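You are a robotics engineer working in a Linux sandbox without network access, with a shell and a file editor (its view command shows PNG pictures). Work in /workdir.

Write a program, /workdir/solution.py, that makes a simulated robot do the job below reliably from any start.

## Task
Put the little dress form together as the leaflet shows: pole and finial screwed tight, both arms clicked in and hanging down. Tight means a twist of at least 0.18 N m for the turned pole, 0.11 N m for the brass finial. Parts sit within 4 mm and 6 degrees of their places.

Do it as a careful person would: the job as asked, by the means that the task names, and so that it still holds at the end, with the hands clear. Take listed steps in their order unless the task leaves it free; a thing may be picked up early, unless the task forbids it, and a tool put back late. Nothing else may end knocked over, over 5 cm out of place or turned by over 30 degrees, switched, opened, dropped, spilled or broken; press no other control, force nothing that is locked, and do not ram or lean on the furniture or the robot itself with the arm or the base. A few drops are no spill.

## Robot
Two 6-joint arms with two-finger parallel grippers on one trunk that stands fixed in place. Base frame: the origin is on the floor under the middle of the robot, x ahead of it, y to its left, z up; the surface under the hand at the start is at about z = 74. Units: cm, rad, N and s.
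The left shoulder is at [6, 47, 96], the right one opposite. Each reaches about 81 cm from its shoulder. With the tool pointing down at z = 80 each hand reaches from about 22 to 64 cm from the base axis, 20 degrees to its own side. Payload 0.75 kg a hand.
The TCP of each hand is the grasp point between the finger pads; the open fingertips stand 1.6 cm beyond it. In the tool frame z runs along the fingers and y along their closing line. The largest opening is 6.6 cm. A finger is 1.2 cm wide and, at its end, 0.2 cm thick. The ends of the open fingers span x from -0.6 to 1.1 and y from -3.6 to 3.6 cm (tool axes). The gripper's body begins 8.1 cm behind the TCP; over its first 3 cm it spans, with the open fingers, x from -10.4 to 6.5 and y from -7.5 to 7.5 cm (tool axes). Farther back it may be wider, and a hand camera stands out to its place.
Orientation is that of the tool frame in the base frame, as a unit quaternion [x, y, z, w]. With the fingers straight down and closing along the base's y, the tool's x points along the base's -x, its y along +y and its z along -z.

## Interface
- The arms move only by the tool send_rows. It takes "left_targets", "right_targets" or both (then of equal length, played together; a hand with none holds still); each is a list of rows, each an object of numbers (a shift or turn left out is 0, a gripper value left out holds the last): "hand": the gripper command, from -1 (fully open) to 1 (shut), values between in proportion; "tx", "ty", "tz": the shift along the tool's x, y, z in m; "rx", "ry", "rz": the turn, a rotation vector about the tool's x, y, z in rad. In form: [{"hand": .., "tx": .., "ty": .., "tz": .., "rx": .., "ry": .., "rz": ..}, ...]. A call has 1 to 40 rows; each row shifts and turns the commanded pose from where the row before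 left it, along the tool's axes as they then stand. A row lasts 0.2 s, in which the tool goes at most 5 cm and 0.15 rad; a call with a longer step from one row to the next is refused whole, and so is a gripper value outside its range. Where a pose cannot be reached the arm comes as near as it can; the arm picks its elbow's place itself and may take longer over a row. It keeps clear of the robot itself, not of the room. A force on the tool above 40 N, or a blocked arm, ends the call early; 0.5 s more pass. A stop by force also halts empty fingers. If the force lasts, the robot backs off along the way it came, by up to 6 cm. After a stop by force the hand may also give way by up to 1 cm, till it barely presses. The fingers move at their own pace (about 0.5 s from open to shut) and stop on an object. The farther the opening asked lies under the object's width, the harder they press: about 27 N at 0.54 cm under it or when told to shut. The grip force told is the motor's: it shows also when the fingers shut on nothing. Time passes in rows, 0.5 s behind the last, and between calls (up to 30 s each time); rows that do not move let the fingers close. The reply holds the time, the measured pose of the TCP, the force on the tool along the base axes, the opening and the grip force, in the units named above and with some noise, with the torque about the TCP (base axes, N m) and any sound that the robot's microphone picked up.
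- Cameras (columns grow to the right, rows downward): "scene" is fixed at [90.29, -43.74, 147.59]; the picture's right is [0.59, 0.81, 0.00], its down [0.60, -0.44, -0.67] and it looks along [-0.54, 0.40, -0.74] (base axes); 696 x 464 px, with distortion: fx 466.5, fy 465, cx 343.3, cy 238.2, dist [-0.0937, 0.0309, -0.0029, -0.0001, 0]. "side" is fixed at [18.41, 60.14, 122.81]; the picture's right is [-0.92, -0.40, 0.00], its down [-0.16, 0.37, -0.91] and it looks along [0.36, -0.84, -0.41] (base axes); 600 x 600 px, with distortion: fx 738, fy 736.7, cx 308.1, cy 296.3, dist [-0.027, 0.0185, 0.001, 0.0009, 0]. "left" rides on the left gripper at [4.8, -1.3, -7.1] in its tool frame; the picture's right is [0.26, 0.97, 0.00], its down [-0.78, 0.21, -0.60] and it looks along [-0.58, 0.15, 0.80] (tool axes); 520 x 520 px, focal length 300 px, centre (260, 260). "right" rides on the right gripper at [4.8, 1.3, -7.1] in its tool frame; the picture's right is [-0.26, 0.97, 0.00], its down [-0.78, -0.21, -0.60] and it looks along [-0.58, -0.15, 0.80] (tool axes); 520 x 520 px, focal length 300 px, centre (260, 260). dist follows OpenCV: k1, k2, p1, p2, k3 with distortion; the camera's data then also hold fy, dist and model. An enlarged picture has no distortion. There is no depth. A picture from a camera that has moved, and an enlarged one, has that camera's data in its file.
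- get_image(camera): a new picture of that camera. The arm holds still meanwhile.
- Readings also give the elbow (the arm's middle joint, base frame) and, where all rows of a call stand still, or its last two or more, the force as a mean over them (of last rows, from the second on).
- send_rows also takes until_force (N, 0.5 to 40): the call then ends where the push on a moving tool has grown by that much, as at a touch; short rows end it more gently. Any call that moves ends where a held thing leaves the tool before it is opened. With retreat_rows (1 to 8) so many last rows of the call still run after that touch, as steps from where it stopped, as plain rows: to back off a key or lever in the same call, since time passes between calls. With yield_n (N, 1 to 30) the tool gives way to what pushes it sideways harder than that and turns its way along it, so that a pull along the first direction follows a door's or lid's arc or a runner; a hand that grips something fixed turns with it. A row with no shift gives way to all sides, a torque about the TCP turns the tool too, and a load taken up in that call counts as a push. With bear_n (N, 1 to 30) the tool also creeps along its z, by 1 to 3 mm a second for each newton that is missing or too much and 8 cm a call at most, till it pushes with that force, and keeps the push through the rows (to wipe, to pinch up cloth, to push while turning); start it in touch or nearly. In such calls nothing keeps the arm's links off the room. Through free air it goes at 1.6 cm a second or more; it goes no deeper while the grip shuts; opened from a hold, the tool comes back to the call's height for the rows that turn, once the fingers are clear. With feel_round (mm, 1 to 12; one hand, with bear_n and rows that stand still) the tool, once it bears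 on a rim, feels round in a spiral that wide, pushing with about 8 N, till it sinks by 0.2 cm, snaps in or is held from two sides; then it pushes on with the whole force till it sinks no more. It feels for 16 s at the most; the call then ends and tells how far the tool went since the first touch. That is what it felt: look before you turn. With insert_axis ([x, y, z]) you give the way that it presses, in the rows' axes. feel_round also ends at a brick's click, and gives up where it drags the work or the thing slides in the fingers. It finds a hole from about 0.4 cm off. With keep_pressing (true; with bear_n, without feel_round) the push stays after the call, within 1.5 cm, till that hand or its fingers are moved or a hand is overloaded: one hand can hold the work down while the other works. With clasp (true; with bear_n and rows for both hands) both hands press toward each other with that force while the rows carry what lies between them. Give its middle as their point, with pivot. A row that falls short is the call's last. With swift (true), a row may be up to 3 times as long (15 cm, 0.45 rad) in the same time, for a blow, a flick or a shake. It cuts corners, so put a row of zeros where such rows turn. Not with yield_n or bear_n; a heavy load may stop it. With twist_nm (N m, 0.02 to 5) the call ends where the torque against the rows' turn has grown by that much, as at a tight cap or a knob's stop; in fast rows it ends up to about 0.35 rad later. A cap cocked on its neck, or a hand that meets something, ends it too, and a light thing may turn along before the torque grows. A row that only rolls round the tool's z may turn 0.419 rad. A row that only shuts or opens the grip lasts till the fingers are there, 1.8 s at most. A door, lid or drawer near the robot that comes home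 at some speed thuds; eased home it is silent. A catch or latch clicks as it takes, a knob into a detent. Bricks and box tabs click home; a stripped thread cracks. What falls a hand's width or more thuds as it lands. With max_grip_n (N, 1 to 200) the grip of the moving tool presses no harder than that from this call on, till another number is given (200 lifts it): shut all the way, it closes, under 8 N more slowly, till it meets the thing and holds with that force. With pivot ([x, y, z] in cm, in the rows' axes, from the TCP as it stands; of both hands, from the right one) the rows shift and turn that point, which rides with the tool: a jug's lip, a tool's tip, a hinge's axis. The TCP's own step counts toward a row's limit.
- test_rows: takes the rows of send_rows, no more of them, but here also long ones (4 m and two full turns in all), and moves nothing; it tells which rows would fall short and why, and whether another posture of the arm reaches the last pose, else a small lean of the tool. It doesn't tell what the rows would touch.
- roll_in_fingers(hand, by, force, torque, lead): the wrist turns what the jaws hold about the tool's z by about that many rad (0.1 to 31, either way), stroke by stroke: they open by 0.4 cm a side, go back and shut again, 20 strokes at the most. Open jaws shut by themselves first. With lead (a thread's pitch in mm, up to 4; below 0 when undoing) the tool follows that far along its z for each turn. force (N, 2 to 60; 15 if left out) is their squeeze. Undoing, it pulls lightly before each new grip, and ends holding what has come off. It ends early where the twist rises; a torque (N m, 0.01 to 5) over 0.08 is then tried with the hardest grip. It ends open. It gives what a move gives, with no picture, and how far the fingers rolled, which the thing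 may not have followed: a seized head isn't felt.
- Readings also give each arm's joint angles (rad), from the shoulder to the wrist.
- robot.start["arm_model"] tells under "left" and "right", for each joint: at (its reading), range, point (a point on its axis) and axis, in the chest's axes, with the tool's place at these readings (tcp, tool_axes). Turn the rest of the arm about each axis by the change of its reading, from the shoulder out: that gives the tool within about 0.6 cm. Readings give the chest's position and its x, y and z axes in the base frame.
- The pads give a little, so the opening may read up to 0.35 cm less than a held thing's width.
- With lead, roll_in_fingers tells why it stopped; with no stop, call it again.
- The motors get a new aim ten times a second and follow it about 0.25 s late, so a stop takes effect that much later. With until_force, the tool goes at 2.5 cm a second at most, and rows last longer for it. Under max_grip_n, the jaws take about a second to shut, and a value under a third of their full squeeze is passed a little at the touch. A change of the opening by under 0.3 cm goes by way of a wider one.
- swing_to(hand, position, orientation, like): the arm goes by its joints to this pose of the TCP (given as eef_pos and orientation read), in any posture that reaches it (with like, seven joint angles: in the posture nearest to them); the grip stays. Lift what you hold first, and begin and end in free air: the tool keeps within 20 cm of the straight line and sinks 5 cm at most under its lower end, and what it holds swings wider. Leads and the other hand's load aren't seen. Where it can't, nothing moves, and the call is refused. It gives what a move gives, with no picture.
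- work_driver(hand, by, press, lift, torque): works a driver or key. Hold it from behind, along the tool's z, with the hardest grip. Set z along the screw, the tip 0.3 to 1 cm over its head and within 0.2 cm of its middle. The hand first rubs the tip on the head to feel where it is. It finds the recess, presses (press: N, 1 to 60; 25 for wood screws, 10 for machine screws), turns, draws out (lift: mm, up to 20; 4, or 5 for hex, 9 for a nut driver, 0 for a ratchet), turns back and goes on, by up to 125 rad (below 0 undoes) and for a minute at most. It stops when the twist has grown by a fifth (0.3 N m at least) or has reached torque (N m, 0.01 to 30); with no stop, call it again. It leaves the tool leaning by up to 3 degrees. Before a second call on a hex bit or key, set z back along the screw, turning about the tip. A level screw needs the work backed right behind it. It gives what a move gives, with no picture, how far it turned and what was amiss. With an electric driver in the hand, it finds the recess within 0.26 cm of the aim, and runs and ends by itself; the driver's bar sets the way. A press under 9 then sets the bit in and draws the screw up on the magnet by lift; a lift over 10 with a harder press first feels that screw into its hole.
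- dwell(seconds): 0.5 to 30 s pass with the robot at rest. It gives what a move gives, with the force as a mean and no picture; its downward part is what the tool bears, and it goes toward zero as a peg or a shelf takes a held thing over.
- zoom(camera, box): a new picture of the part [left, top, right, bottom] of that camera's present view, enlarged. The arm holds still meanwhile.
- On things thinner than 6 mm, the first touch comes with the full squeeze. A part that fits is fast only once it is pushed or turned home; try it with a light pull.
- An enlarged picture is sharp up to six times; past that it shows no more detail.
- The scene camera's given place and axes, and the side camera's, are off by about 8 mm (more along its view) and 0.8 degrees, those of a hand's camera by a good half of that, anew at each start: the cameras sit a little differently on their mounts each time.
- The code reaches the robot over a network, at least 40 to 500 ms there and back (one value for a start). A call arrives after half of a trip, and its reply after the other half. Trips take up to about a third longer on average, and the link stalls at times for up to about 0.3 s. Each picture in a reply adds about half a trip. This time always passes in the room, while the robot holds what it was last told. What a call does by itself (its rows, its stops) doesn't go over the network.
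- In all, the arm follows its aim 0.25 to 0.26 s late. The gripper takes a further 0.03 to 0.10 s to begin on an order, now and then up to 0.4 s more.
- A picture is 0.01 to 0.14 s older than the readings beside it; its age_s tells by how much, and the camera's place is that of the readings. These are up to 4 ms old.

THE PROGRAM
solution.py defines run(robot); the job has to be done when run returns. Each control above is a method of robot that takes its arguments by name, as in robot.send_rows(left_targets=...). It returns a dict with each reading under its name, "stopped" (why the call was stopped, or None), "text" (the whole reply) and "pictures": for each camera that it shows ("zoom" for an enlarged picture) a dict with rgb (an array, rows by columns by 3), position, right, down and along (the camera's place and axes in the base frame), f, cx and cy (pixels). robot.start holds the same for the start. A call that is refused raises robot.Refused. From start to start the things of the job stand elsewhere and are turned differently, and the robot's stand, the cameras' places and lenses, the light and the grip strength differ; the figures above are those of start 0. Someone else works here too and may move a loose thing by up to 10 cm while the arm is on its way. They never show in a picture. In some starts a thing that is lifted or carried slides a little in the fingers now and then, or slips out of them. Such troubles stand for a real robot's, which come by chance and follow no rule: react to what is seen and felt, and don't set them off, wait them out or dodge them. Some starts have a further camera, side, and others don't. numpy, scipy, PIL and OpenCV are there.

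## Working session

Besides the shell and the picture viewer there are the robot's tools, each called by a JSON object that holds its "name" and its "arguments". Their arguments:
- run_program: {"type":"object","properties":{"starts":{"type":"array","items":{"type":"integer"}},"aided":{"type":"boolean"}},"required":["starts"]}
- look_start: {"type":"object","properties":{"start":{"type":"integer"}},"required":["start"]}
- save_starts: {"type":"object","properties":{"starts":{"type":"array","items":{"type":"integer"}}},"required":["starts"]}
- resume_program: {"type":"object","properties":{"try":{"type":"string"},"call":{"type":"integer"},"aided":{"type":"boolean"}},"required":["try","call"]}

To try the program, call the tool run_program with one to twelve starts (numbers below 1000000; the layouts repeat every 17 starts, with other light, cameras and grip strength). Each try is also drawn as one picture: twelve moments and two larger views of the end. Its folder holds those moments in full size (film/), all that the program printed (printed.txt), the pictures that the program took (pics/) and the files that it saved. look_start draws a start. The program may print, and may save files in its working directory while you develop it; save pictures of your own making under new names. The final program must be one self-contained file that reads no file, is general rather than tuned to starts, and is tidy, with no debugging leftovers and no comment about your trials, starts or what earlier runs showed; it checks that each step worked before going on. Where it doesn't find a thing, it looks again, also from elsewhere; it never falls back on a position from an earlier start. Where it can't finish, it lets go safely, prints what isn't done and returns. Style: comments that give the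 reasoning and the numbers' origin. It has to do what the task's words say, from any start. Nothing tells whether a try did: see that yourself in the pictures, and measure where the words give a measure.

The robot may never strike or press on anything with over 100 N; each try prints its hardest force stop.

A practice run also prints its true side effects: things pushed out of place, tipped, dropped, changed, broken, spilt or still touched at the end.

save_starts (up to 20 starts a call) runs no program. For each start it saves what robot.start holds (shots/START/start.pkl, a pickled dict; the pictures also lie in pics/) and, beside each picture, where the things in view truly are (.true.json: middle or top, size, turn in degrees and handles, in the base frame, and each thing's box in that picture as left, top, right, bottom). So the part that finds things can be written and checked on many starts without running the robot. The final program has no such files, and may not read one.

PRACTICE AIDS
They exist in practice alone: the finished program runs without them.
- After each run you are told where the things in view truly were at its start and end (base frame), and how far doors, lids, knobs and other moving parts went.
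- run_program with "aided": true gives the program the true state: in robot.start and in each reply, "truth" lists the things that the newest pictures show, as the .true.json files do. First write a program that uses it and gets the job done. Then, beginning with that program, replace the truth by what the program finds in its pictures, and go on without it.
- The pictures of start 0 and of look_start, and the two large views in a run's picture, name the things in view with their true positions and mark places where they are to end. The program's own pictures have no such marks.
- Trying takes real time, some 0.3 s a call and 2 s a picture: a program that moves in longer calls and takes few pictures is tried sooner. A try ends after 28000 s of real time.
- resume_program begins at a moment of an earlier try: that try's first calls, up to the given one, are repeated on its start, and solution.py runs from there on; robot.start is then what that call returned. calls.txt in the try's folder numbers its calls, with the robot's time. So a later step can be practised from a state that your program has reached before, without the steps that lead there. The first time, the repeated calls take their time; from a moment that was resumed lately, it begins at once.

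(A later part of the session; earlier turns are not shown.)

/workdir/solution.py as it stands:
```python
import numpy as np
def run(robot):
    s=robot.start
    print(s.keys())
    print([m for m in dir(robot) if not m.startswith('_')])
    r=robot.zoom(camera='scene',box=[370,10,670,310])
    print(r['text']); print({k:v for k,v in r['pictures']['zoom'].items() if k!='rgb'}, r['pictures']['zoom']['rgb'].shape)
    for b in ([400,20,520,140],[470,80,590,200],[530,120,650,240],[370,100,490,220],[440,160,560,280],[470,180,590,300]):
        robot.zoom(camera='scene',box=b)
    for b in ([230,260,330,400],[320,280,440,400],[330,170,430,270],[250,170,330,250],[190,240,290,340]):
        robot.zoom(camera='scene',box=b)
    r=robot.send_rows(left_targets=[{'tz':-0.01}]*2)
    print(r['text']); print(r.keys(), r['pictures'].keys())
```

View /tmp/m0.png

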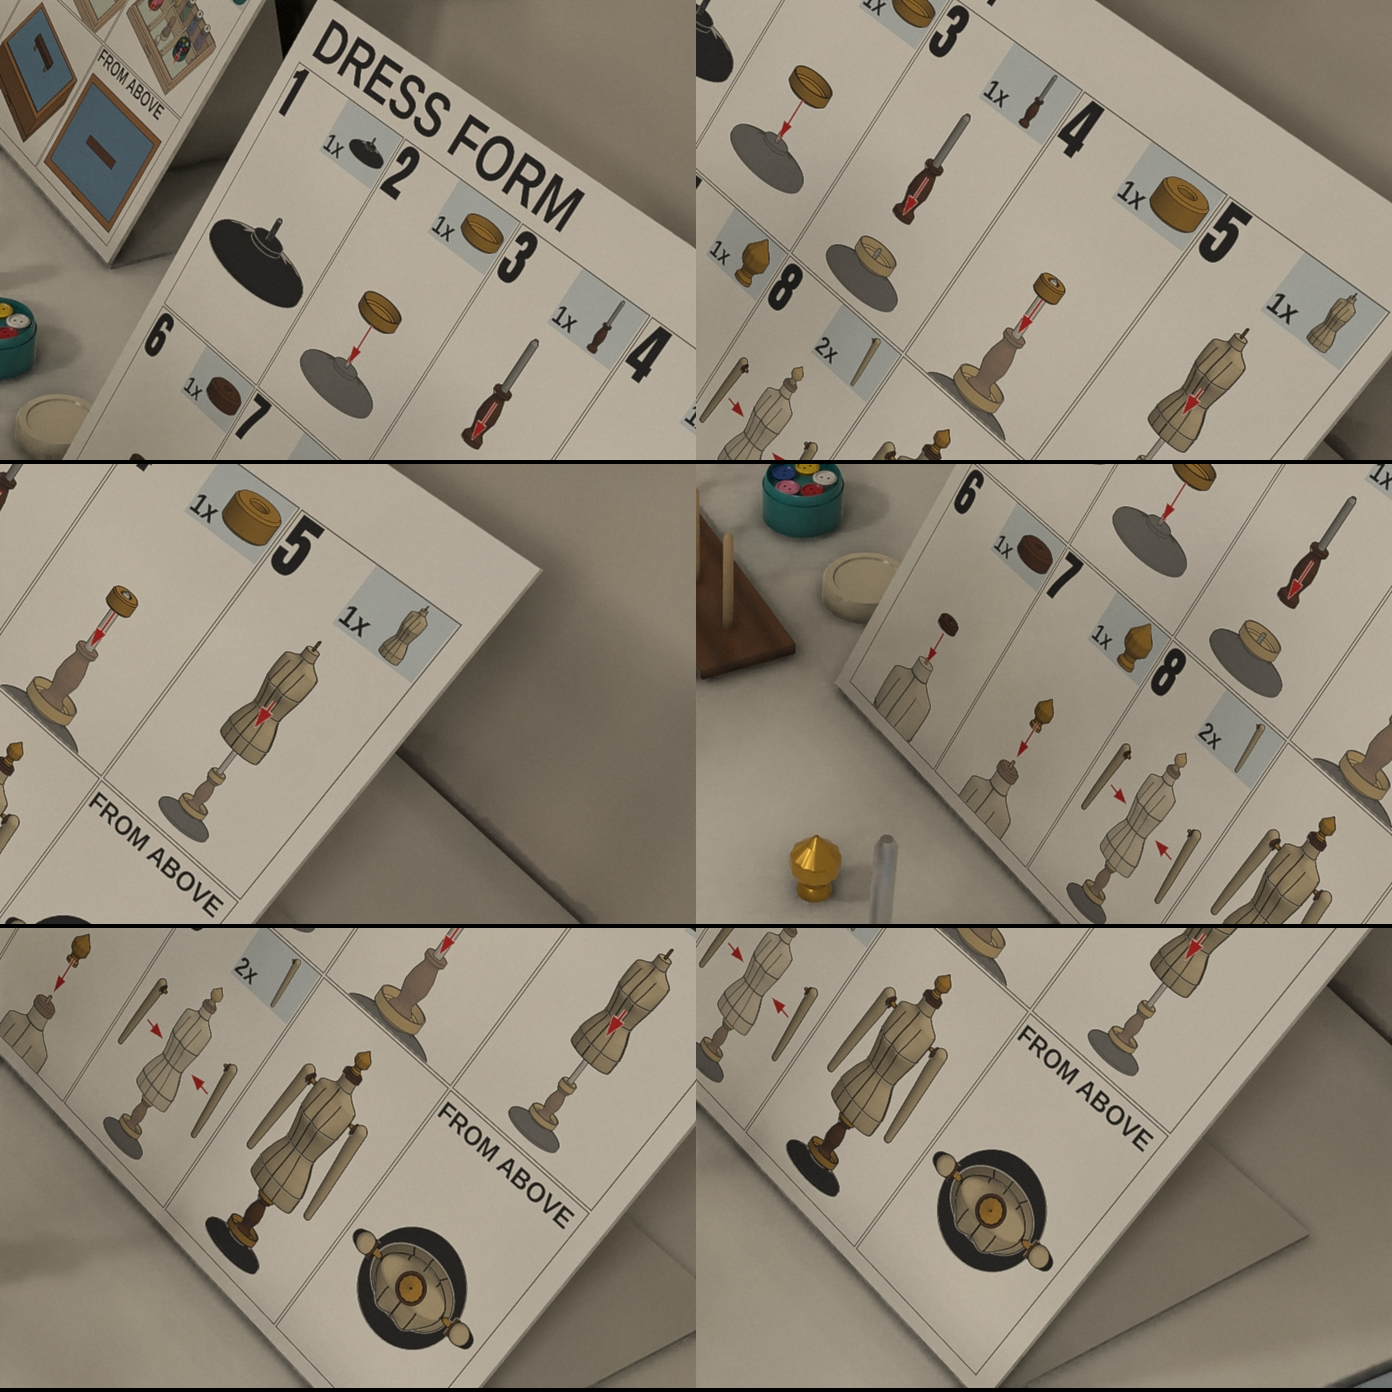

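View /tmp/m1.png

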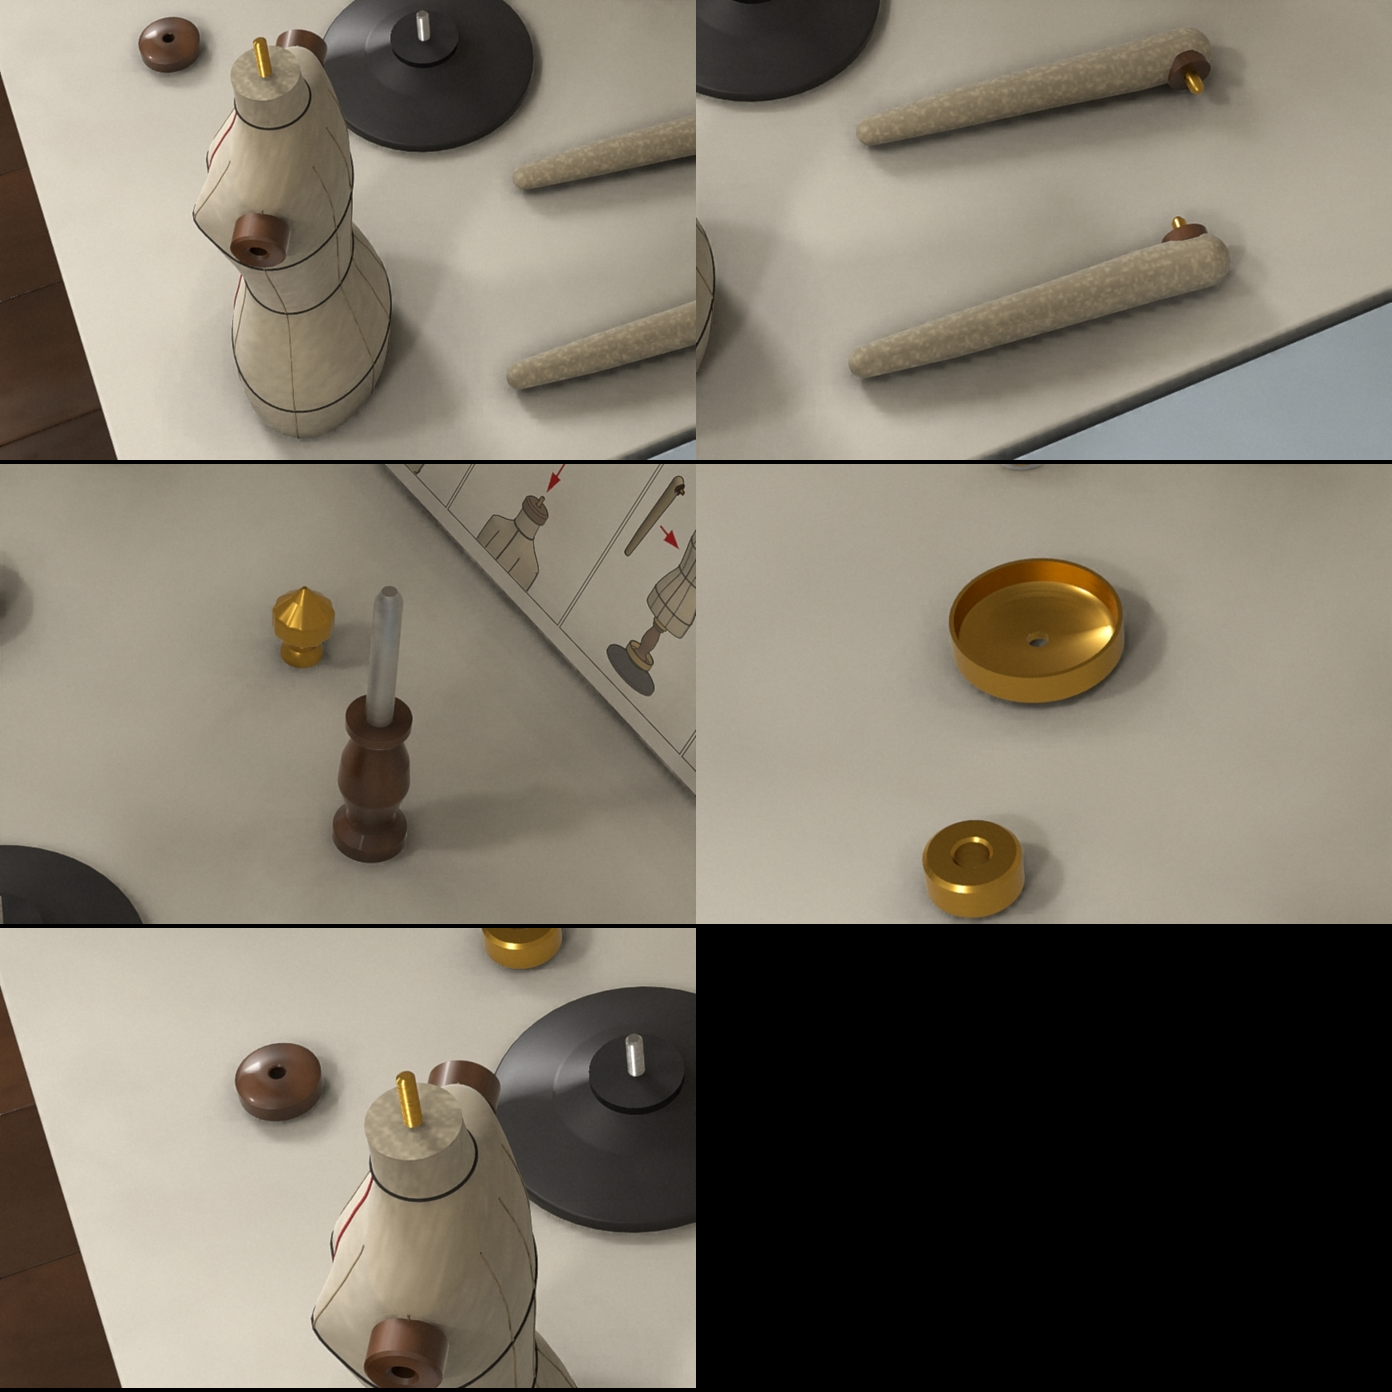

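```bash
mkdir -p /workdir/dev; cd /workdir; cat > dev/base0.py <<'EOF'
import numpy as np, pickle, time
from scipy.spatial.transform import Rotation as Rot
LOG=open('log.txt','w')
def log(*a):
    print(*a,file=LOG); LOG.flush()
np.set_printoptions(precision=3,suppress=True,linewidth=200)
def pose(r,h):
    return np.array(r[h+'_eef_pos']),Rot.from_quat(r[h+'_orientation']).as_matrix()
def rows_to(p0,R0,p1,R1,step=2.0,ang=0.12,n=None):
    rv=Rot.from_matrix(R0.T@R1).as_rotvec()
    n=n or int(max(1,np.ceil(np.linalg.norm(p1-p0)/step),np.ceil(np.linalg.norm(rv)/ang)))
    out=[];R=R0
    for i in range(n):
        t=R.T@(p1-p0)/n/100
        out.append(dict(tx=t[0],ty=t[1],tz=t[2],rx=rv[0]/n,ry=rv[1]/n,rz=rv[2]/n))
        R=R@Rot.from_rotvec(rv/n).as_matrix()
    return [{k:float(v) for k,v in r.items()} for r in out]
DOWN=np.diag([-1.,1,-1])
EOF
cat dev/base0.py > solution.py; cat >> solution.py <<'EOF'
def run(robot):
    r=robot.start
    h='right'
    pc,Rc=pose(r,h)
    def go(p1,R1,tag,**k):
        nonlocal pc,Rc,r
        r=robot.send_rows(**{h+'_targets':rows_to(pc,Rc,p1,R1,**k)})
        pc,Rc=p1,R1
        p,R=pose(r,h)
        log(tag,'t',r['t'],'cmd',pc,'err',p-pc,'rot',np.degrees(Rot.from_matrix(R@Rc.T).as_rotvec()),'F',r[h+'_wrist_force'],r[h+'_moment'],r[h+'_joint angles'],r['stopped'])
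    go(pc,Rc,'zero');go(pc,Rc,'zero');go(pc,Rc,'zero')
    go(np.array([40,-20,105.]),DOWN,'a')
    go(np.array([42,-10,105.]),DOWN,'a')
    go(np.array([42,-10,90.]),DOWN,'a')
    go(pc,Rc,'zero');go(pc,Rc,'zero')
    r=robot.dwell(seconds=2); log(r['text'])
    for ax in range(3):
        for sg in (1,-1,-1,1):
            for i in range(5):
                d=np.zeros(3);d[ax]=0.1*sg
                go(pc+d,Rc,f'step{ax}{sg}')
    for ax in range(3):
        for sg in (1,-1,-1,1):
            d=np.zeros(3);d[ax]=2*sg
            go(pc+d,Rc,f'big{ax}{sg}',step=0.5)
    log(r['text'])
    r=robot.test_rows(right_targets=[{'tx':-0.4}]); log(r)
    r=robot.swing_to(hand='right',position=[42,-10,100],orientation=[0,1,0,0]); log(r['text'])
    pc,Rc=np.array([42,-10,100.]),DOWN
    go(pc,Rc,'zero');go(pc,Rc,'zero')
    for g in (0,0.5,1,-1):
        r=robot.send_rows(right_targets=[{'hand':g}]); log(g,r['t'],r['right_finger_gap'],r['right_grasp_force'])
    r=robot.get_image(camera='right'); log(r['text'], r['pictures']['right'].keys(), r.get('truth'))
    r=robot.zoom(camera='right',box=[100,100,300,300]); log({k:v for k,v in r['pictures']['zoom'].items() if k!='rgb'}, r['pictures']['zoom']['rgb'].shape, r.keys())
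EOF
```

```text
(no output)
```

{"name": "run_program", "arguments": {"starts": [0], "aided": true}}

```text
start 0: the program ran to its end; ended at 84 s after 91 calls; force stops 0; side effects: none; picture: runs/003_start0/film.png
truly, at the start (base frame, cm): iron foot middle [42.3, -12.1, 76.0], turned -92.0 degrees; pin dish middle [54.9, 4.4, 74.7], turned 68.0 degrees; brass collar middle [56.3, -4.2, 74.7], turned 36.0 degrees; linen torso middle [33.9, -28.5, 84.9], turned 128.0 degrees; neck cap middle [31.9, -2.2, 74.5], turned -25.0 degrees; padded arm middle [51.2, -27.0, 74.9], turned -5.0 degrees; padded arm middle [49.1, -21.1, 74.9], turned -180.0 degrees; turned pole middle [47.8, -0.9, 80.3], turned -90.0 degrees; brass finial middle [30.3, -9.9, 75.8], turned -157.0 degrees; full bobbin middle [50.5, 14.7, 74.6], turned -90.0 degrees; full bobbin middle [50.5, 20.0, 74.6], turned -90.0 degrees; cotton reel middle [56.5, 14.7, 76.2], turned -90.0 degrees; satin ribbon reel middle [52.0, -59.2, 77.1], turned 155.0 degrees; cotton reel middle [56.5, 20.0, 76.2], turned -90.0 degrees; full bobbin middle [50.5, 25.3, 74.6], turned -90.0 degrees
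truly, at the end (base frame, cm): iron foot middle [42.3, -12.1, 76.0], turned -92.0 degrees; pin dish middle [54.9, 4.4, 74.7], turned 68.0 degrees; brass collar middle [56.3, -4.2, 74.7], turned 36.0 degrees; linen torso middle [33.9, -28.5, 84.9], turned 128.0 degrees; neck cap middle [31.9, -2.2, 74.5], turned -25.0 degrees; padded arm middle [51.2, -27.0, 74.9], turned -5.0 degrees; padded arm middle [49.1, -21.1, 74.9], turned -180.0 degrees; turned pole middle [47.8, -0.9, 80.3], turned -90.0 degrees; brass finial middle [30.3, -9.9, 75.8], turned -157.0 degrees; full bobbin middle [50.5, 14.7, 74.6], turned -90.0 degrees; cotton reel middle [56.5, 14.7, 76.2], turned -90.0 degrees; full bobbin middle [50.5, 20.0, 74.6], turned -90.0 degrees; cotton reel middle [56.5, 20.0, 76.2], turned -90.0 degrees; leaflet middle [79.0, -12.7, 87.3], turned -94.0 degrees; full bobbin middle [50.5, 25.3, 74.6], turned -90.0 degrees; cotton reel middle [56.5, 25.3, 76.2], turned -90.0 degrees
```

```bash
cd /workdir; ls runs; cat runs/003_start0/log.txt | cut -c1-230
```

```text
002_start9
003_start0
zero t 0.8 cmd [ 38.6  -27.53 101.94] err [0.01 0.02 0.01] rot [0. 0. 0.] F [-1.3, 0.0, -0.6] [0.07, -0.03, 0.03] [0.539, 0.089, 0.0, 1.597, 0.0, 1.478, 0.534] None
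zero t 1.6 cmd [ 38.6  -27.53 101.94] err [0.01 0.02 0.01] rot [0. 0. 0.] F [-1.2, -1.1, -0.3] [0.01, -0.03, 0.02] [0.539, 0.089, 0.0, 1.595, 0.0, 1.478, 0.534] None
zero t 2.4 cmd [ 38.6  -27.53 101.94] err [0.02 0.02 0.01] rot [0. 0. 0.] F [-0.8, -0.7, -0.7] [0.02, -0.01, 0.03] [0.539, 0.089, 0.0, 1.595, 0.0, 1.478, 0.534] None
a t 4.0 cmd [ 40. -20. 105.] err [-0.08 -0.3  -0.05] rot [-0.344  0.115  0.229] F [-4.8, -4.7, -1.7] [0.09, 0.01, 0.04] [0.668, 0.253, 0.0, 1.272, -0.003, 1.621, 0.663] None
a t 5.8 cmd [ 42. -10. 105.] err [ 0.02 -0.12 -0.04] rot [-0.458  0.     0.344] F [-6.1, -7.3, -3.5] [0.04, 0.02, 0.1] [0.799, 0.654, 0.0, 0.618, -0.005, 1.874, 0.792] None
a t 8.1 cmd [ 42. -10.  90.] err [0.24 0.14 0.42] rot [ 0.    -0.573  0.229] F [1.4, 0.7, 1.3] [-0.04, 0.09, 0.06] [0.799, 0.628, 0.0, 1.157, -0.007, 1.351, 0.796] None
zero t 8.8 cmd [ 42. -10.  90.] err [0.19 0.12 0.29] rot [-0.115 -0.573  0.229] F [1.8, 0.5, 2.0] [-0.04, 0.07, 0.03] [0.799, 0.628, 0.0, 1.161, -0.007, 1.347, 0.796] None
zero t 9.6 cmd [ 42. -10.  90.] err [0.18 0.11 0.27] rot [-0.115 -0.344  0.344] F [1.3, 0.5, 1.7] [0.0, 0.08, 0.05] [0.801, 0.628, 0.0, 1.161, -0.007, 1.347, 0.796] None
t: 12.2
left_eef_pos: [28.88, 2.35, 105.64]
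left_orientation: [0.002, 1.0, 0.011, -0.004]
left_wrist_force: [-0.9, 1.4, -0.9]
left_mean force: [0.29, -0.73, 0.38]
left_moment: [-0.02, 0.0, -0.01]
left_finger_gap: 6.6
left_grasp_force: 0.1
left_joint angles: [1.098, 0.597, 0.0, 0.698, -0.003, 1.871, 1.093]
left_elbow: [15.91, 27.6, 117.51]
right_eef_pos: [42.14, -9.94, 90.2]
right_orientation: [-0.003, 1.0, -0.002, 0.003]
right_wrist_force: [1.5, 0.8, 1.1]
right_mean force: [1.06, 0.91, 1.45]
right_moment: [-0.04, 0.05, 0.06]
right_finger_gap: 6.6
right_grasp_force: 0.0
right_joint angles: [0.801, 0.628, 0.0, 1.162, -0.007, 1.347, 0.796]
right_elbow: [21.6, -30.9, 116.8]
chest position: [0.01, -0.01, 95.98]
chest axes: [[1.0, 0.0, 0.0], [0.0, 1.0, 0.0], [0.0, 0.0, 1.0]]
step01 t 13.0 cmd [ 42.1 -10.   90. ] err [0.04 0.06 0.18] rot [-0.229 -0.344  0.344] F [-1.0, -1.7, 0.0] [0.0, 0.02, 0.01] [0.801, 0.63, 0.0, 1.162, -0.007, 1.347, 0.796] None
step01 t 14.0 cmd [ 42.2 -10.   90. ] err [-0.03  0.02  0.13] rot [-0.344 -0.344  0.344] F [-2.7, -3.1, 0.5] [0.06, -0.04, 0.0] [0.801, 0.632, 0.0, 1.162, -0.007, 1.349, 0.796] None
step01 t 14.8 cmd [ 42.3 -10.   90. ] err [-0.18  0.02 -0.06] rot [-0.458 -0.115  0.344] F [-4.6, -4.6, -0.2] [0.07, -0.01, 0.01] [0.801, 0.635, 0.0, 1.161, -0.007, 1.351, 0.796] None
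step01 t 15.6 cmd [ 42.4 -10.   90. ] err [-0.27  0.02 -0.05] rot [-0.458 -0.115  0.344] F [-5.1, -4.2, -0.5] [0.09, -0.02, -0.02] [0.801, 0.635, 0.0, 1.161, -0.007, 1.351, 0.796] None
step01 t 16.4 cmd [ 42.5 -10.   90. ] err [-0.33  0.03 -0.07] rot [-0.573  0.     0.344] F [-5.7, -5.1, -0.5] [0.1, -0.04, -0.03] [0.799, 0.637, 0.0, 1.157, -0.007, 1.354, 0.796] None
step0-1 t 17.2 cmd [ 42.4 -10.   90. ] err [-0.21  0.06 -0.08] rot [-0.458  0.     0.344] F [-0.8, -2.3, 0.4] [-0.01, 0.06, -0.01] [0.799, 0.639, 0.0, 1.155, -0.007, 1.354, 0.796] None
step0-1 t 18.1 cmd [ 42.3 -10.   90. ] err [-0.11  0.06 -0.08] rot [-0.458  0.     0.344] F [-1.7, -1.7, 1.6] [-0.07, 0.09, 0.0] [0.799, 0.639, 0.0, 1.155, -0.007, 1.354, 0.796] None
step0-1 t 18.9 cmd [ 42.2 -10.   90. ] err [ 0.    0.06 -0.09] rot [-0.458 -0.115  0.344] F [-1.1, -0.9, 0.2] [0.01, 0.09, 0.01] [0.799, 0.639, 0.0, 1.155, -0.007, 1.354, 0.796] None
step0-1 t 19.7 cmd [ 42.1 -10.   90. ] err [ 0.13  0.09 -0.1 ] rot [-0.344 -0.229  0.344] F [2.0, 1.9, 0.3] [-0.06, 0.07, 0.0] [0.799, 0.639, 0.0, 1.155, -0.007, 1.351, 0.796] None
step0-1 t 20.4 cmd [ 42. -10.  90.] err [ 0.22  0.07 -0.16] rot [-0.344 -0.115  0.344] F [4.1, 1.9, 0.2] [-0.02, 0.03, 0.04] [0.799, 0.639, 0.0, 1.159, -0.007, 1.349, 0.796] None
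step0-1 t 21.3 cmd [ 41.9 -10.   90. ] err [ 0.28  0.02 -0.27] rot [-0.458 -0.115  0.344] F [3.0, 2.9, 0.6] [-0.02, 0.07, 0.06] [0.799, 0.639, 0.0, 1.162, -0.007, 1.347, 0.796] None
step0-1 t 22.1 cmd [ 41.8 -10.   90. ] err [ 0.3  -0.04 -0.39] rot [-0.688  0.115  0.229] F [3.8, 3.9, 0.6] [-0.08, 0.04, 0.03] [0.799, 0.639, 0.0, 1.168, -0.007, 1.346, 0.796] None
step0-1 t 22.9 cmd [ 41.7 -10.   90. ] err [ 0.31 -0.12 -0.62] rot [-0.802  0.229  0.115] F [6.1, 4.2, 1.1] [-0.05, 0.09, 0.05] [0.799, 0.637, 0.0, 1.175, -0.007, 1.342, 0.798] None
step0-1 t 23.7 cmd [ 41.6 -10.   90. ] err [ 0.36 -0.11 -0.65] rot [-0.802  0.229  0.115] F [5.4, 4.5, -0.3] [-0.04, 0.06, 0.06] [0.801, 0.637, 0.0, 1.176, -0.007, 1.34, 0.799] None
step0-1 t 24.5 cmd [ 41.5 -10.   90. ] err [ 0.33 -0.15 -0.83] rot [-0.917  0.344  0.115] F [5.0, 5.4, 0.5] [-0.02, 0.06, 0.03] [0.801, 0.637, 0.0, 1.183, -0.007, 1.337, 0.801] None
step01 t 25.3 cmd [ 41.6 -10.   90. ] err [ 0.2  -0.12 -0.82] rot [-0.917  0.344  0.115] F [3.4, 2.6, -1.1] [0.01, 0.03, 0.06] [0.803, 0.637, 0.0, 1.183, -0.007, 1.337, 0.801] None
step01 t 26.1 cmd [ 41.7 -10.   90. ] err [ 0.09 -0.12 -0.81] rot [-1.031  0.344  0.115] F [0.1, -1.0, -1.0] [0.04, -0.03, 0.0] [0.803, 0.637, 0.0, 1.183, -0.007, 1.337, 0.801] None
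step01 t 26.9 cmd [ 41.8 -10.   90. ] err [-0.01 -0.12 -0.79] rot [-1.031  0.344  0.115] F [0.4, 0.4, -0.8] [0.07, -0.04, 0.04] [0.803, 0.637, 0.0, 1.183, -0.007, 1.339, 0.801] None
step01 t 27.7 cmd [ 41.9 -10.   90. ] err [-0.16 -0.21 -0.77] rot [-1.146  0.458  0.115] F [-3.4, -3.3, -1.3] [0.06, -0.06, -0.03] [0.803, 0.637, 0.0, 1.182, -0.007, 1.342, 0.801] None
step01 t 28.5 cmd [ 42. -10.  90.] err [-0.25 -0.21 -0.75] rot [-1.146  0.344  0.115] F [-2.6, -2.4, -1.8] [0.05, -0.02, -0.03] [0.803, 0.637, 0.0, 1.182, -0.007, 1.342, 0.801] None
step11 t 29.3 cmd [42.  -9.9 90. ] err [-0.15 -0.19 -0.55] rot [-0.917  0.229  0.115] F [-3.6, -2.9, -0.2] [0.05, -0.02, -0.02] [0.803, 0.637, 0.0, 1.175, -0.007, 1.347, 0.801] None
step11 t 30.1 cmd [42.  -9.8 90. ] err [-0.09 -0.23 -0.35] rot [-0.802  0.229  0.115] F [-3.7, -3.9, -1.5] [0.07, -0.04, -0.01] [0.803, 0.637, 0.0, 1.168, -0.007, 1.351, 0.801] None
step11 t 30.9 cmd [42.  -9.7 90. ] err [-0.02 -0.23 -0.22] rot [-0.688  0.115  0.115] F [-4.6, -4.7, -0.2] [0.07, -0.04, 0.03] [0.803, 0.637, 0.0, 1.162, -0.007, 1.353, 0.801] None
step11 t 31.7 cmd [42.  -9.6 90. ] err [ 0.08 -0.25 -0.03] rot [-0.573 -0.115  0.115] F [-5.2, -5.7, -0.6] [0.06, -0.03, 0.04] [0.803, 0.639, 0.0, 1.154, -0.007, 1.356, 0.801] None
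step11 t 32.5 cmd [42.  -9.5 90. ] err [ 0.1  -0.32 -0.03] rot [-0.458 -0.115  0.115] F [-5.7, -5.3, -0.2] [0.06, -0.03, 0.07] [0.803, 0.639, 0.0, 1.152, -0.007, 1.356, 0.801] None
step1-1 t 33.2 cmd [42.  -9.6 90. ] err [ 0.12 -0.2  -0.03] rot [-0.458 -0.115  0.115] F [-5.0, -5.6, -0.8] [0.08, 0.01, 0.05] [0.803, 0.641, 0.0, 1.15, -0.007, 1.358, 0.801] None
step1-1 t 34.0 cmd [42.  -9.7 90. ] err [ 0.11 -0.09 -0.01] rot [-0.458 -0.115  0.115] F [-3.4, -3.8, -0.2] [-0.02, 0.0, 0.02] [0.803, 0.641, 0.0, 1.15, -0.007, 1.358, 0.801] None
step1-1 t 34.9 cmd [42.  -9.8 90. ] err [ 0.11  0.02 -0.01] rot [-0.458 -0.115  0.115] F [-0.7, -0.1, 0.8] [-0.05, 0.03, 0.04] [0.803, 0.641, 0.0, 1.15, -0.007, 1.356, 0.801] None
step1-1 t 35.6 cmd [42.  -9.9 90. ] err [ 0.14  0.14 -0.02] rot [-0.344 -0.229  0.115] F [0.6, 1.0, 1.6] [-0.04, 0.1, 0.02] [0.803, 0.641, 0.0, 1.15, -0.007, 1.354, 0.801] None
step1-1 t 36.5 cmd [ 42. -10.  90.] err [ 0.1   0.19 -0.15] rot [-0.458 -0.115  0.115] F [3.8, 4.0, 0.9] [-0.04, 0.09, 0.01] [0.803, 0.641, 0.0, 1.155, -0.007, 1.351, 0.801] None
step1-1 t 37.2 cmd [ 42.  -10.1  90. ] err [ 0.07  0.24 -0.25] rot [-0.573 -0.115  0.115] F [2.9, 3.8, 0.6] [-0.02, 0.07, -0.02] [0.803, 0.641, 0.0, 1.159, -0.007, 1.349, 0.801] None
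step1-1 t 38.0 cmd [ 42.  -10.2  90. ] err [-0.01  0.25 -0.52] rot [-0.688  0.115  0.115] F [3.8, 3.8, -0.1] [-0.04, 0.07, -0.03] [0.803, 0.639, 0.0, 1.169, -0.007, 1.344, 0.801] None
step1-1 t 38.8 cmd [ 42.  -10.3  90. ] err [-0.04  0.31 -0.57] rot [-0.802  0.115  0.115] F [4.5, 4.4, 0.4] [-0.05, 0.04, -0.06] [0.803, 0.639, 0.0, 1.171, -0.007, 1.342, 0.801] None
step1-1 t 39.6 cmd [ 42.  -10.4  90. ] err [-0.08  0.22 -0.77] rot [-1.031  0.344  0.   ] F [4.9, 6.5, 0.2] [-0.04, 0.07, -0.03] [0.801, 0.639, 0.0, 1.178, -0.007, 1.34, 0.801] None
step1-1 t 40.4 cmd [ 42.  -10.5  90. ] err [-0.05  0.18 -0.88] rot [-1.031  0.458  0.   ] F [6.2, 5.3, -0.5] [-0.06, 0.06, -0.05] [0.799, 0.639, 0.0, 1.182, -0.007, 1.339, 0.799] None
step11 t 41.2 cmd [ 42.  -10.4  90. ] err [-0.05  0.07 -0.87] rot [-1.031  0.458  0.   ] F [5.4, 7.0, -0.4] [-0.05, 0.07, -0.04] [0.799, 0.639, 0.0, 1.183, -0.007, 1.339, 0.799] None
step11 t 42.0 cmd [ 42.  -10.3  90. ] err [-0.05 -0.03 -0.86] rot [-1.031  0.458  0.   ] F [-0.3, 1.7, -2.5] [0.04, 0.01, -0.01] [0.798, 0.639, 0.0, 1.183, -0.007, 1.339, 0.799] None
step11 t 42.8 cmd [ 42.  -10.2  90. ] err [-0.04 -0.13 -0.85] rot [-1.031  0.458  0.   ] F [0.5, 0.6, -1.2] [0.03, 0.0, -0.01] [0.798, 0.639, 0.0, 1.183, -0.007, 1.339, 0.799] None
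step11 t 43.6 cmd [ 42.  -10.1  90. ] err [-0.06 -0.25 -0.83] rot [-1.146  0.458  0.   ] F [-1.5, -2.8, -1.8] [0.06, 0.0, 0.01] [0.798, 0.639, 0.0, 1.182, -0.007, 1.34, 0.799] None
step11 t 44.4 cmd [ 42. -10.  90.] err [-0.04 -0.3  -0.72] rot [-1.146  0.458  0.   ] F [-3.3, -3.5, -2.2] [0.05, -0.02, -0.01] [0.799, 0.639, 0.0, 1.178, -0.007, 1.344, 0.799] None
step21 t 45.2 cmd [ 42.  -10.   90.1] err [ 0.   -0.29 -0.69] rot [-1.031  0.458  0.   ] F [-3.5, -3.0, -1.1] [0.05, -0.01, 0.02] [0.799, 0.639, 0.0, 1.175, -0.007, 1.347, 0.799] None
step21 t 46.0 cmd [ 42.  -10.   90.2] err [-0.02 -0.24 -0.69] rot [-1.031  0.458  0.   ] F [-3.4, -2.6, -2.7] [0.04, -0.05, 0.03] [0.799, 0.639, 0.0, 1.169, -0.007, 1.351, 0.799] None
step21 t 46.8 cmd [ 42.  -10.   90.3] err [-0.04 -0.25 -0.77] rot [-1.146  0.344  0.   ] F [-0.9, -1.9, -2.7] [0.01, -0.03, 0.01] [0.799, 0.639, 0.0, 1.169, -0.007, 1.353, 0.799] None
step21 t 47.6 cmd [ 42.  -10.   90.4] err [ 0.04 -0.23 -0.72] rot [-1.146  0.344  0.   ] F [-3.2, -3.0, -1.4] [0.05, -0.04, 0.03] [0.799, 0.639, 0.0, 1.164, -0.007, 1.358, 0.799] None
step21 t 48.4 cmd [ 42.  -10.   90.5] err [ 0.05 -0.22 -0.8 ] rot [-1.146  0.344  0.   ] F [-0.8, -1.4, -2.0] [0.07, -0.08, 0.03] [0.799, 0.639, 0.0, 1.164, -0.007, 1.358, 0.799] None
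step2-1 t 49.2 cmd [ 42.  -10.   90.4] err [ 0.06 -0.21 -0.69] rot [-1.031  0.344  0.   ] F [1.2, 1.2, 0.3] [-0.03, 0.06, 0.0] [0.799, 0.637, 0.0, 1.164, -0.007, 1.358, 0.799] None
step2-1 t 50.0 cmd [ 42.  -10.   90.3] err [ 0.08 -0.18 -0.58] rot [-0.917  0.344  0.   ] F [2.1, 1.2, 0.3] [-0.01, 0.08, 0.02] [0.799, 0.637, 0.0, 1.164, -0.007, 1.356, 0.799] None
step2-1 t 50.8 cmd [ 42.  -10.   90.2] err [ 0.08 -0.15 -0.43] rot [-0.917  0.229  0.   ] F [1.0, 1.4, 0.1] [-0.03, 0.05, -0.01] [0.799, 0.637, 0.0, 1.164, -0.007, 1.354, 0.799] None
step2-1 t 51.6 cmd [ 42.  -10.   90.1] err [ 0.1  -0.12 -0.33] rot [-0.802  0.229  0.   ] F [-0.5, 0.5, -1.0] [-0.05, 0.08, 0.01] [0.799, 0.637, 0.0, 1.164, -0.007, 1.353, 0.799] None
step2-1 t 52.4 cmd [ 42. -10.  90.] err [ 0.16 -0.07 -0.25] rot [-0.573  0.     0.   ] F [3.1, 2.7, 0.1] [-0.02, 0.06, 0.02] [0.799, 0.637, 0.0, 1.164, -0.007, 1.349, 0.799] None
step2-1 t 53.2 cmd [ 42.  -10.   89.9] err [ 0.19 -0.03 -0.17] rot [-0.458 -0.115  0.115] F [3.8, 3.3, 0.8] [-0.04, 0.06, 0.02] [0.799, 0.637, 0.0, 1.164, -0.007, 1.346, 0.799] None
step2-1 t 54.0 cmd [ 42.  -10.   89.8] err [ 0.21 -0.01 -0.09] rot [-0.458 -0.229  0.115] F [1.3, 3.0, 1.6] [-0.05, 0.06, -0.01] [0.799, 0.637, 0.0, 1.166, -0.007, 1.344, 0.799] None
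step2-1 t 54.8 cmd [ 42.  -10.   89.7] err [ 0.23  0.02 -0.  ] rot [-0.458 -0.229  0.115] F [1.3, 1.6, 2.0] [-0.01, 0.08, 0.01] [0.799, 0.637, 0.0, 1.166, -0.007, 1.34, 0.799] None
step2-1 t 55.5 cmd [ 42.  -10.   89.6] err [0.25 0.04 0.09] rot [-0.344 -0.344  0.115] F [1.3, 0.0, 1.3] [-0.03, 0.05, 0.01] [0.799, 0.637, 0.0, 1.166, -0.007, 1.339, 0.799] None
step2-1 t 56.3 cmd [ 42.  -10.   89.5] err [0.28 0.05 0.12] rot [-0.229 -0.458  0.115] F [2.0, 2.3, 1.5] [-0.05, 0.03, 0.01] [0.799, 0.637, 0.0, 1.169, -0.007, 1.333, 0.799] None
step21 t 57.1 cmd [ 42.  -10.   89.6] err [ 0.27  0.05 -0.  ] rot [-0.229 -0.458  0.115] F [1.9, 1.6, 0.6] [0.07, -0.01, 0.03] [0.799, 0.637, 0.0, 1.169, -0.007, 1.333, 0.799] None
step21 t 57.9 cmd [ 42.  -10.   89.7] err [ 0.25  0.02 -0.11] rot [-0.344 -0.344  0.115] F [0.7, 0.1, 0.6] [0.07, -0.06, -0.02] [0.799, 0.637, 0.0, 1.169, -0.007, 1.335, 0.799] None
step21 t 58.7 cmd [ 42.  -10.   89.8] err [ 0.19  0.   -0.23] rot [-0.344 -0.344  0.115] F [1.4, 1.5, 1.0] [0.04, 0.0, 0.01] [0.799, 0.637, 0.0, 1.169, -0.007, 1.337, 0.799] None
step21 t 59.5 cmd [ 42.  -10.   89.9] err [ 0.13 -0.05 -0.33] rot [-0.573 -0.115  0.115] F [-0.9, -0.9, -0.2] [0.06, -0.02, -0.01] [0.799, 0.637, 0.0, 1.169, -0.007, 1.34, 0.799] None
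step21 t 60.3 cmd [ 42. -10.  90.] err [ 0.07 -0.15 -0.41] rot [-0.802  0.115  0.115] F [-0.8, -0.7, -0.9] [0.06, -0.02, 0.01] [0.799, 0.637, 0.0, 1.169, -0.007, 1.347, 0.799] None
big01 t 61.8 cmd [ 44. -10.  90.] err [-0.18 -0.07 -0.06] rot [-0.573 -0.115 -0.115] F [-5.7, -4.7, -0.8] [0.02, -0.05, -0.09] [0.777, 0.682, 0.0, 1.077, -0.007, 1.389, 0.778] None
big0-1 t 63.2 cmd [ 42. -10.  90.] err [ 0.21 -0.13 -0.96] rot [-1.146  0.344  0.229] F [6.5, 6.3, -1.1] [-0.01, 0.05, 0.08] [0.798, 0.653, 0.0, 1.161, -0.007, 1.349, 0.794] None
big0-1 t 64.6 cmd [ 40. -10.  90.] err [ 0.29 -0.09 -0.92] rot [-1.146  0.344  0.229] F [5.9, 6.4, -0.2] [-0.06, 0.08, 0.03] [0.826, 0.602, 0.0, 1.248, -0.007, 1.309, 0.822] None
big01 t 66.0 cmd [ 42. -10.  90.] err [-0.17 -0.02 -0.19] rot [-0.573 -0.115  0.   ] F [-4.1, -5.4, -1.0] [0.01, -0.04, -0.06] [0.805, 0.628, 0.0, 1.178, -0.007, 1.344, 0.806] None
big11 t 67.4 cmd [42. -8. 90.] err [ 0.19 -0.39 -0.07] rot [-0.573 -0.115  0.115] F [-5.0, -5.6, -1.4] [0.06, -0.01, 0.05] [0.82, 0.684, 0.0, 1.073, -0.007, 1.391, 0.819] None
big1-1 t 68.8 cmd [ 42. -10.  90.] err [-0.06  0.13 -1.02] rot [-1.146  0.344 -0.115] F [5.4, 7.0, -0.4] [-0.04, 0.05, -0.05] [0.805, 0.654, 0.0, 1.161, -0.007, 1.347, 0.806] None
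big1-1 t 70.2 cmd [ 42. -12.  90.] err [ 0.    0.19 -0.82] rot [-1.031  0.344 -0.115] F [4.8, 6.1, -0.1] [-0.08, 0.06, -0.06] [0.778, 0.6, 0.0, 1.25, -0.007, 1.311, 0.78] None
big11 t 71.6 cmd [ 42. -10.  90.] err [-0.02 -0.36 -0.01] rot [-0.573 -0.115  0.229] F [-3.9, -4.8, -0.8] [0.06, -0.02, 0.04] [0.798, 0.621, 0.0, 1.183, -0.007, 1.344, 0.796] None
big21 t 73.0 cmd [ 42. -10.  92.] err [ 0.01 -0.27 -0.75] rot [-1.146  0.344  0.229] F [-2.7, -3.3, -2.4] [0.07, -0.03, 0.0] [0.799, 0.623, 0.0, 1.138, -0.009, 1.4, 0.796] None
big2-1 t 74.4 cmd [ 42. -10.  90.] err [0.28 0.03 0.41] rot [-0.115 -0.573  0.229] F [1.7, 1.1, 2.2] [-0.06, 0.07, 0.03] [0.799, 0.627, 0.0, 1.161, -0.007, 1.349, 0.796] None
big2-1 t 75.8 cmd [ 42. -10.  88.] err [0.32 0.07 0.5 ] rot [ 0.    -0.688  0.229] F [1.3, 1.0, 0.9] [-0.05, 0.07, 0.04] [0.799, 0.646, 0.0, 1.19, -0.007, 1.297, 0.796] None
big21 t 77.2 cmd [ 42. -10.  90.] err [-0.03 -0.27 -1.05] rot [-1.26   0.688  0.229] F [-0.1, -2.5, -2.7] [0.02, -0.06, -0.01] [0.799, 0.648, 0.0, 1.175, -0.009, 1.346, 0.798] None
t: 77.2
left_eef_pos: [28.86, 2.34, 105.7]
left_orientation: [0.002, 1.0, 0.011, -0.004]
left_wrist_force: [0.1, -0.1, -0.8]
left_moment: [-0.02, 0.03, -0.01]
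left_finger_gap: 6.6
left_grasp_force: 0.0
left_joint angles: [1.1, 0.597, 0.0, 0.696, -0.003, 1.873, 1.093]
left_elbow: [15.91, 27.6, 117.51]
right_eef_pos: [41.97, -10.27, 88.95]
right_orientation: [-0.002, 1.0, -0.011, -0.006]
right_wrist_force: [-0.1, -2.5, -2.7]
right_moment: [0.02, -0.06, -0.01]
right_finger_gap: 6.6
right_grasp_force: 0.0
right_joint angles: [0.799, 0.648, 0.0, 1.175, -0.009, 1.346, 0.798]
right_elbow: [21.91, -30.61, 116.3]
right joints allow a turn about the tool's z of: [2.269, -3.84]
chest position: [0.01, -0.01, 95.98]
chest axes: [[1.0, 0.0, 0.0], [0.0, 1.0, 0.0], [0.0, 0.0, 1.0]]
{'stopped': None, 'text': 'right hand would fall short: row 1 (row 1: the arm is stretched; short by 30.4 cm and 0.0 rad; no clear posture reaches the last pose from here)', 'right hand would fall short': 'row 1 (row 1: the arm is
t: 78.4
left_eef_pos: [28.86, 2.34, 105.7]
left_orientation: [0.002, 1.0, 0.011, -0.004]
left_wrist_force: [-0.6, -0.2, 0.5]
left_moment: [0.03, -0.01, 0.01]
left_finger_gap: 6.6
left_grasp_force: 0.0
left_joint angles: [1.1, 0.597, 0.0, 0.696, -0.003, 1.873, 1.093]
left_elbow: [15.91, 27.6, 117.51]
right_eef_pos: [41.86, -10.17, 97.67]
right_orientation: [0.0, 1.0, -0.018, -0.017]
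right_wrist_force: [-1.5, -2.1, -2.3]
right_moment: [-0.02, -0.07, 0.02]
right_finger_gap: 6.6
right_grasp_force: 0.0
right_joint angles: [0.799, 0.627, 0.0, 0.916, 0.0, 1.649, 0.798]
right_elbow: [21.6, -30.91, 116.81]
chest position: [0.01, -0.01, 95.98]
chest axes: [[1.0, 0.0, 0.0], [0.0, 1.0, 0.0], [0.0, 0.0, 1.0]]
zero t 79.2 cmd [ 42. -10. 100.] err [-0.15 -0.15 -2.18] rot [-1.948  1.948  0.   ] F [-0.5, -1.5, -3.2] [0.04, -0.06, -0.02] [0.799, 0.627, 0.0, 0.911, 0.0, 1.653, 0.798] None
zero t 80.0 cmd [ 42. -10. 100.] err [-0.14 -0.14 -2.15] rot [-1.948  1.948  0.   ] F [-0.9, -0.6, -2.7] [0.02, -0.06, -0.04] [0.799, 0.627, 0.0, 0.911, 0.0, 1.653, 0.798] None
0 81.0 3.3 0.1
0.5 82.0 1.6 0.1
1 83.0 0.0 21.2
-1 84.2 6.58 0.0
taken dict_keys(['position', 'right', 'down', 'along', 'f', 'cx', 'cy', 'age_s', 'rgb']) [{'name': 'iron foot', 'centre': [42.3, -12.1, 76.0], 'size': [11.0, 11.0, 4.0], 'yaw': -92.0, 'tilt': 0, 'foot_top_z': [74.0, 78.0]}, {'name
{'position': array([ 37.34,  -8.56, 105.27]), 'right': array([ 0.254,  0.967, -0.034]), 'down': array([ 0.792, -0.188,  0.581]), 'along': array([ 0.555, -0.174, -0.814]), 'f': 780.2, 'cx': 416.0, 'cy': 416.0, 'age_s': 0.035} (520,
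```

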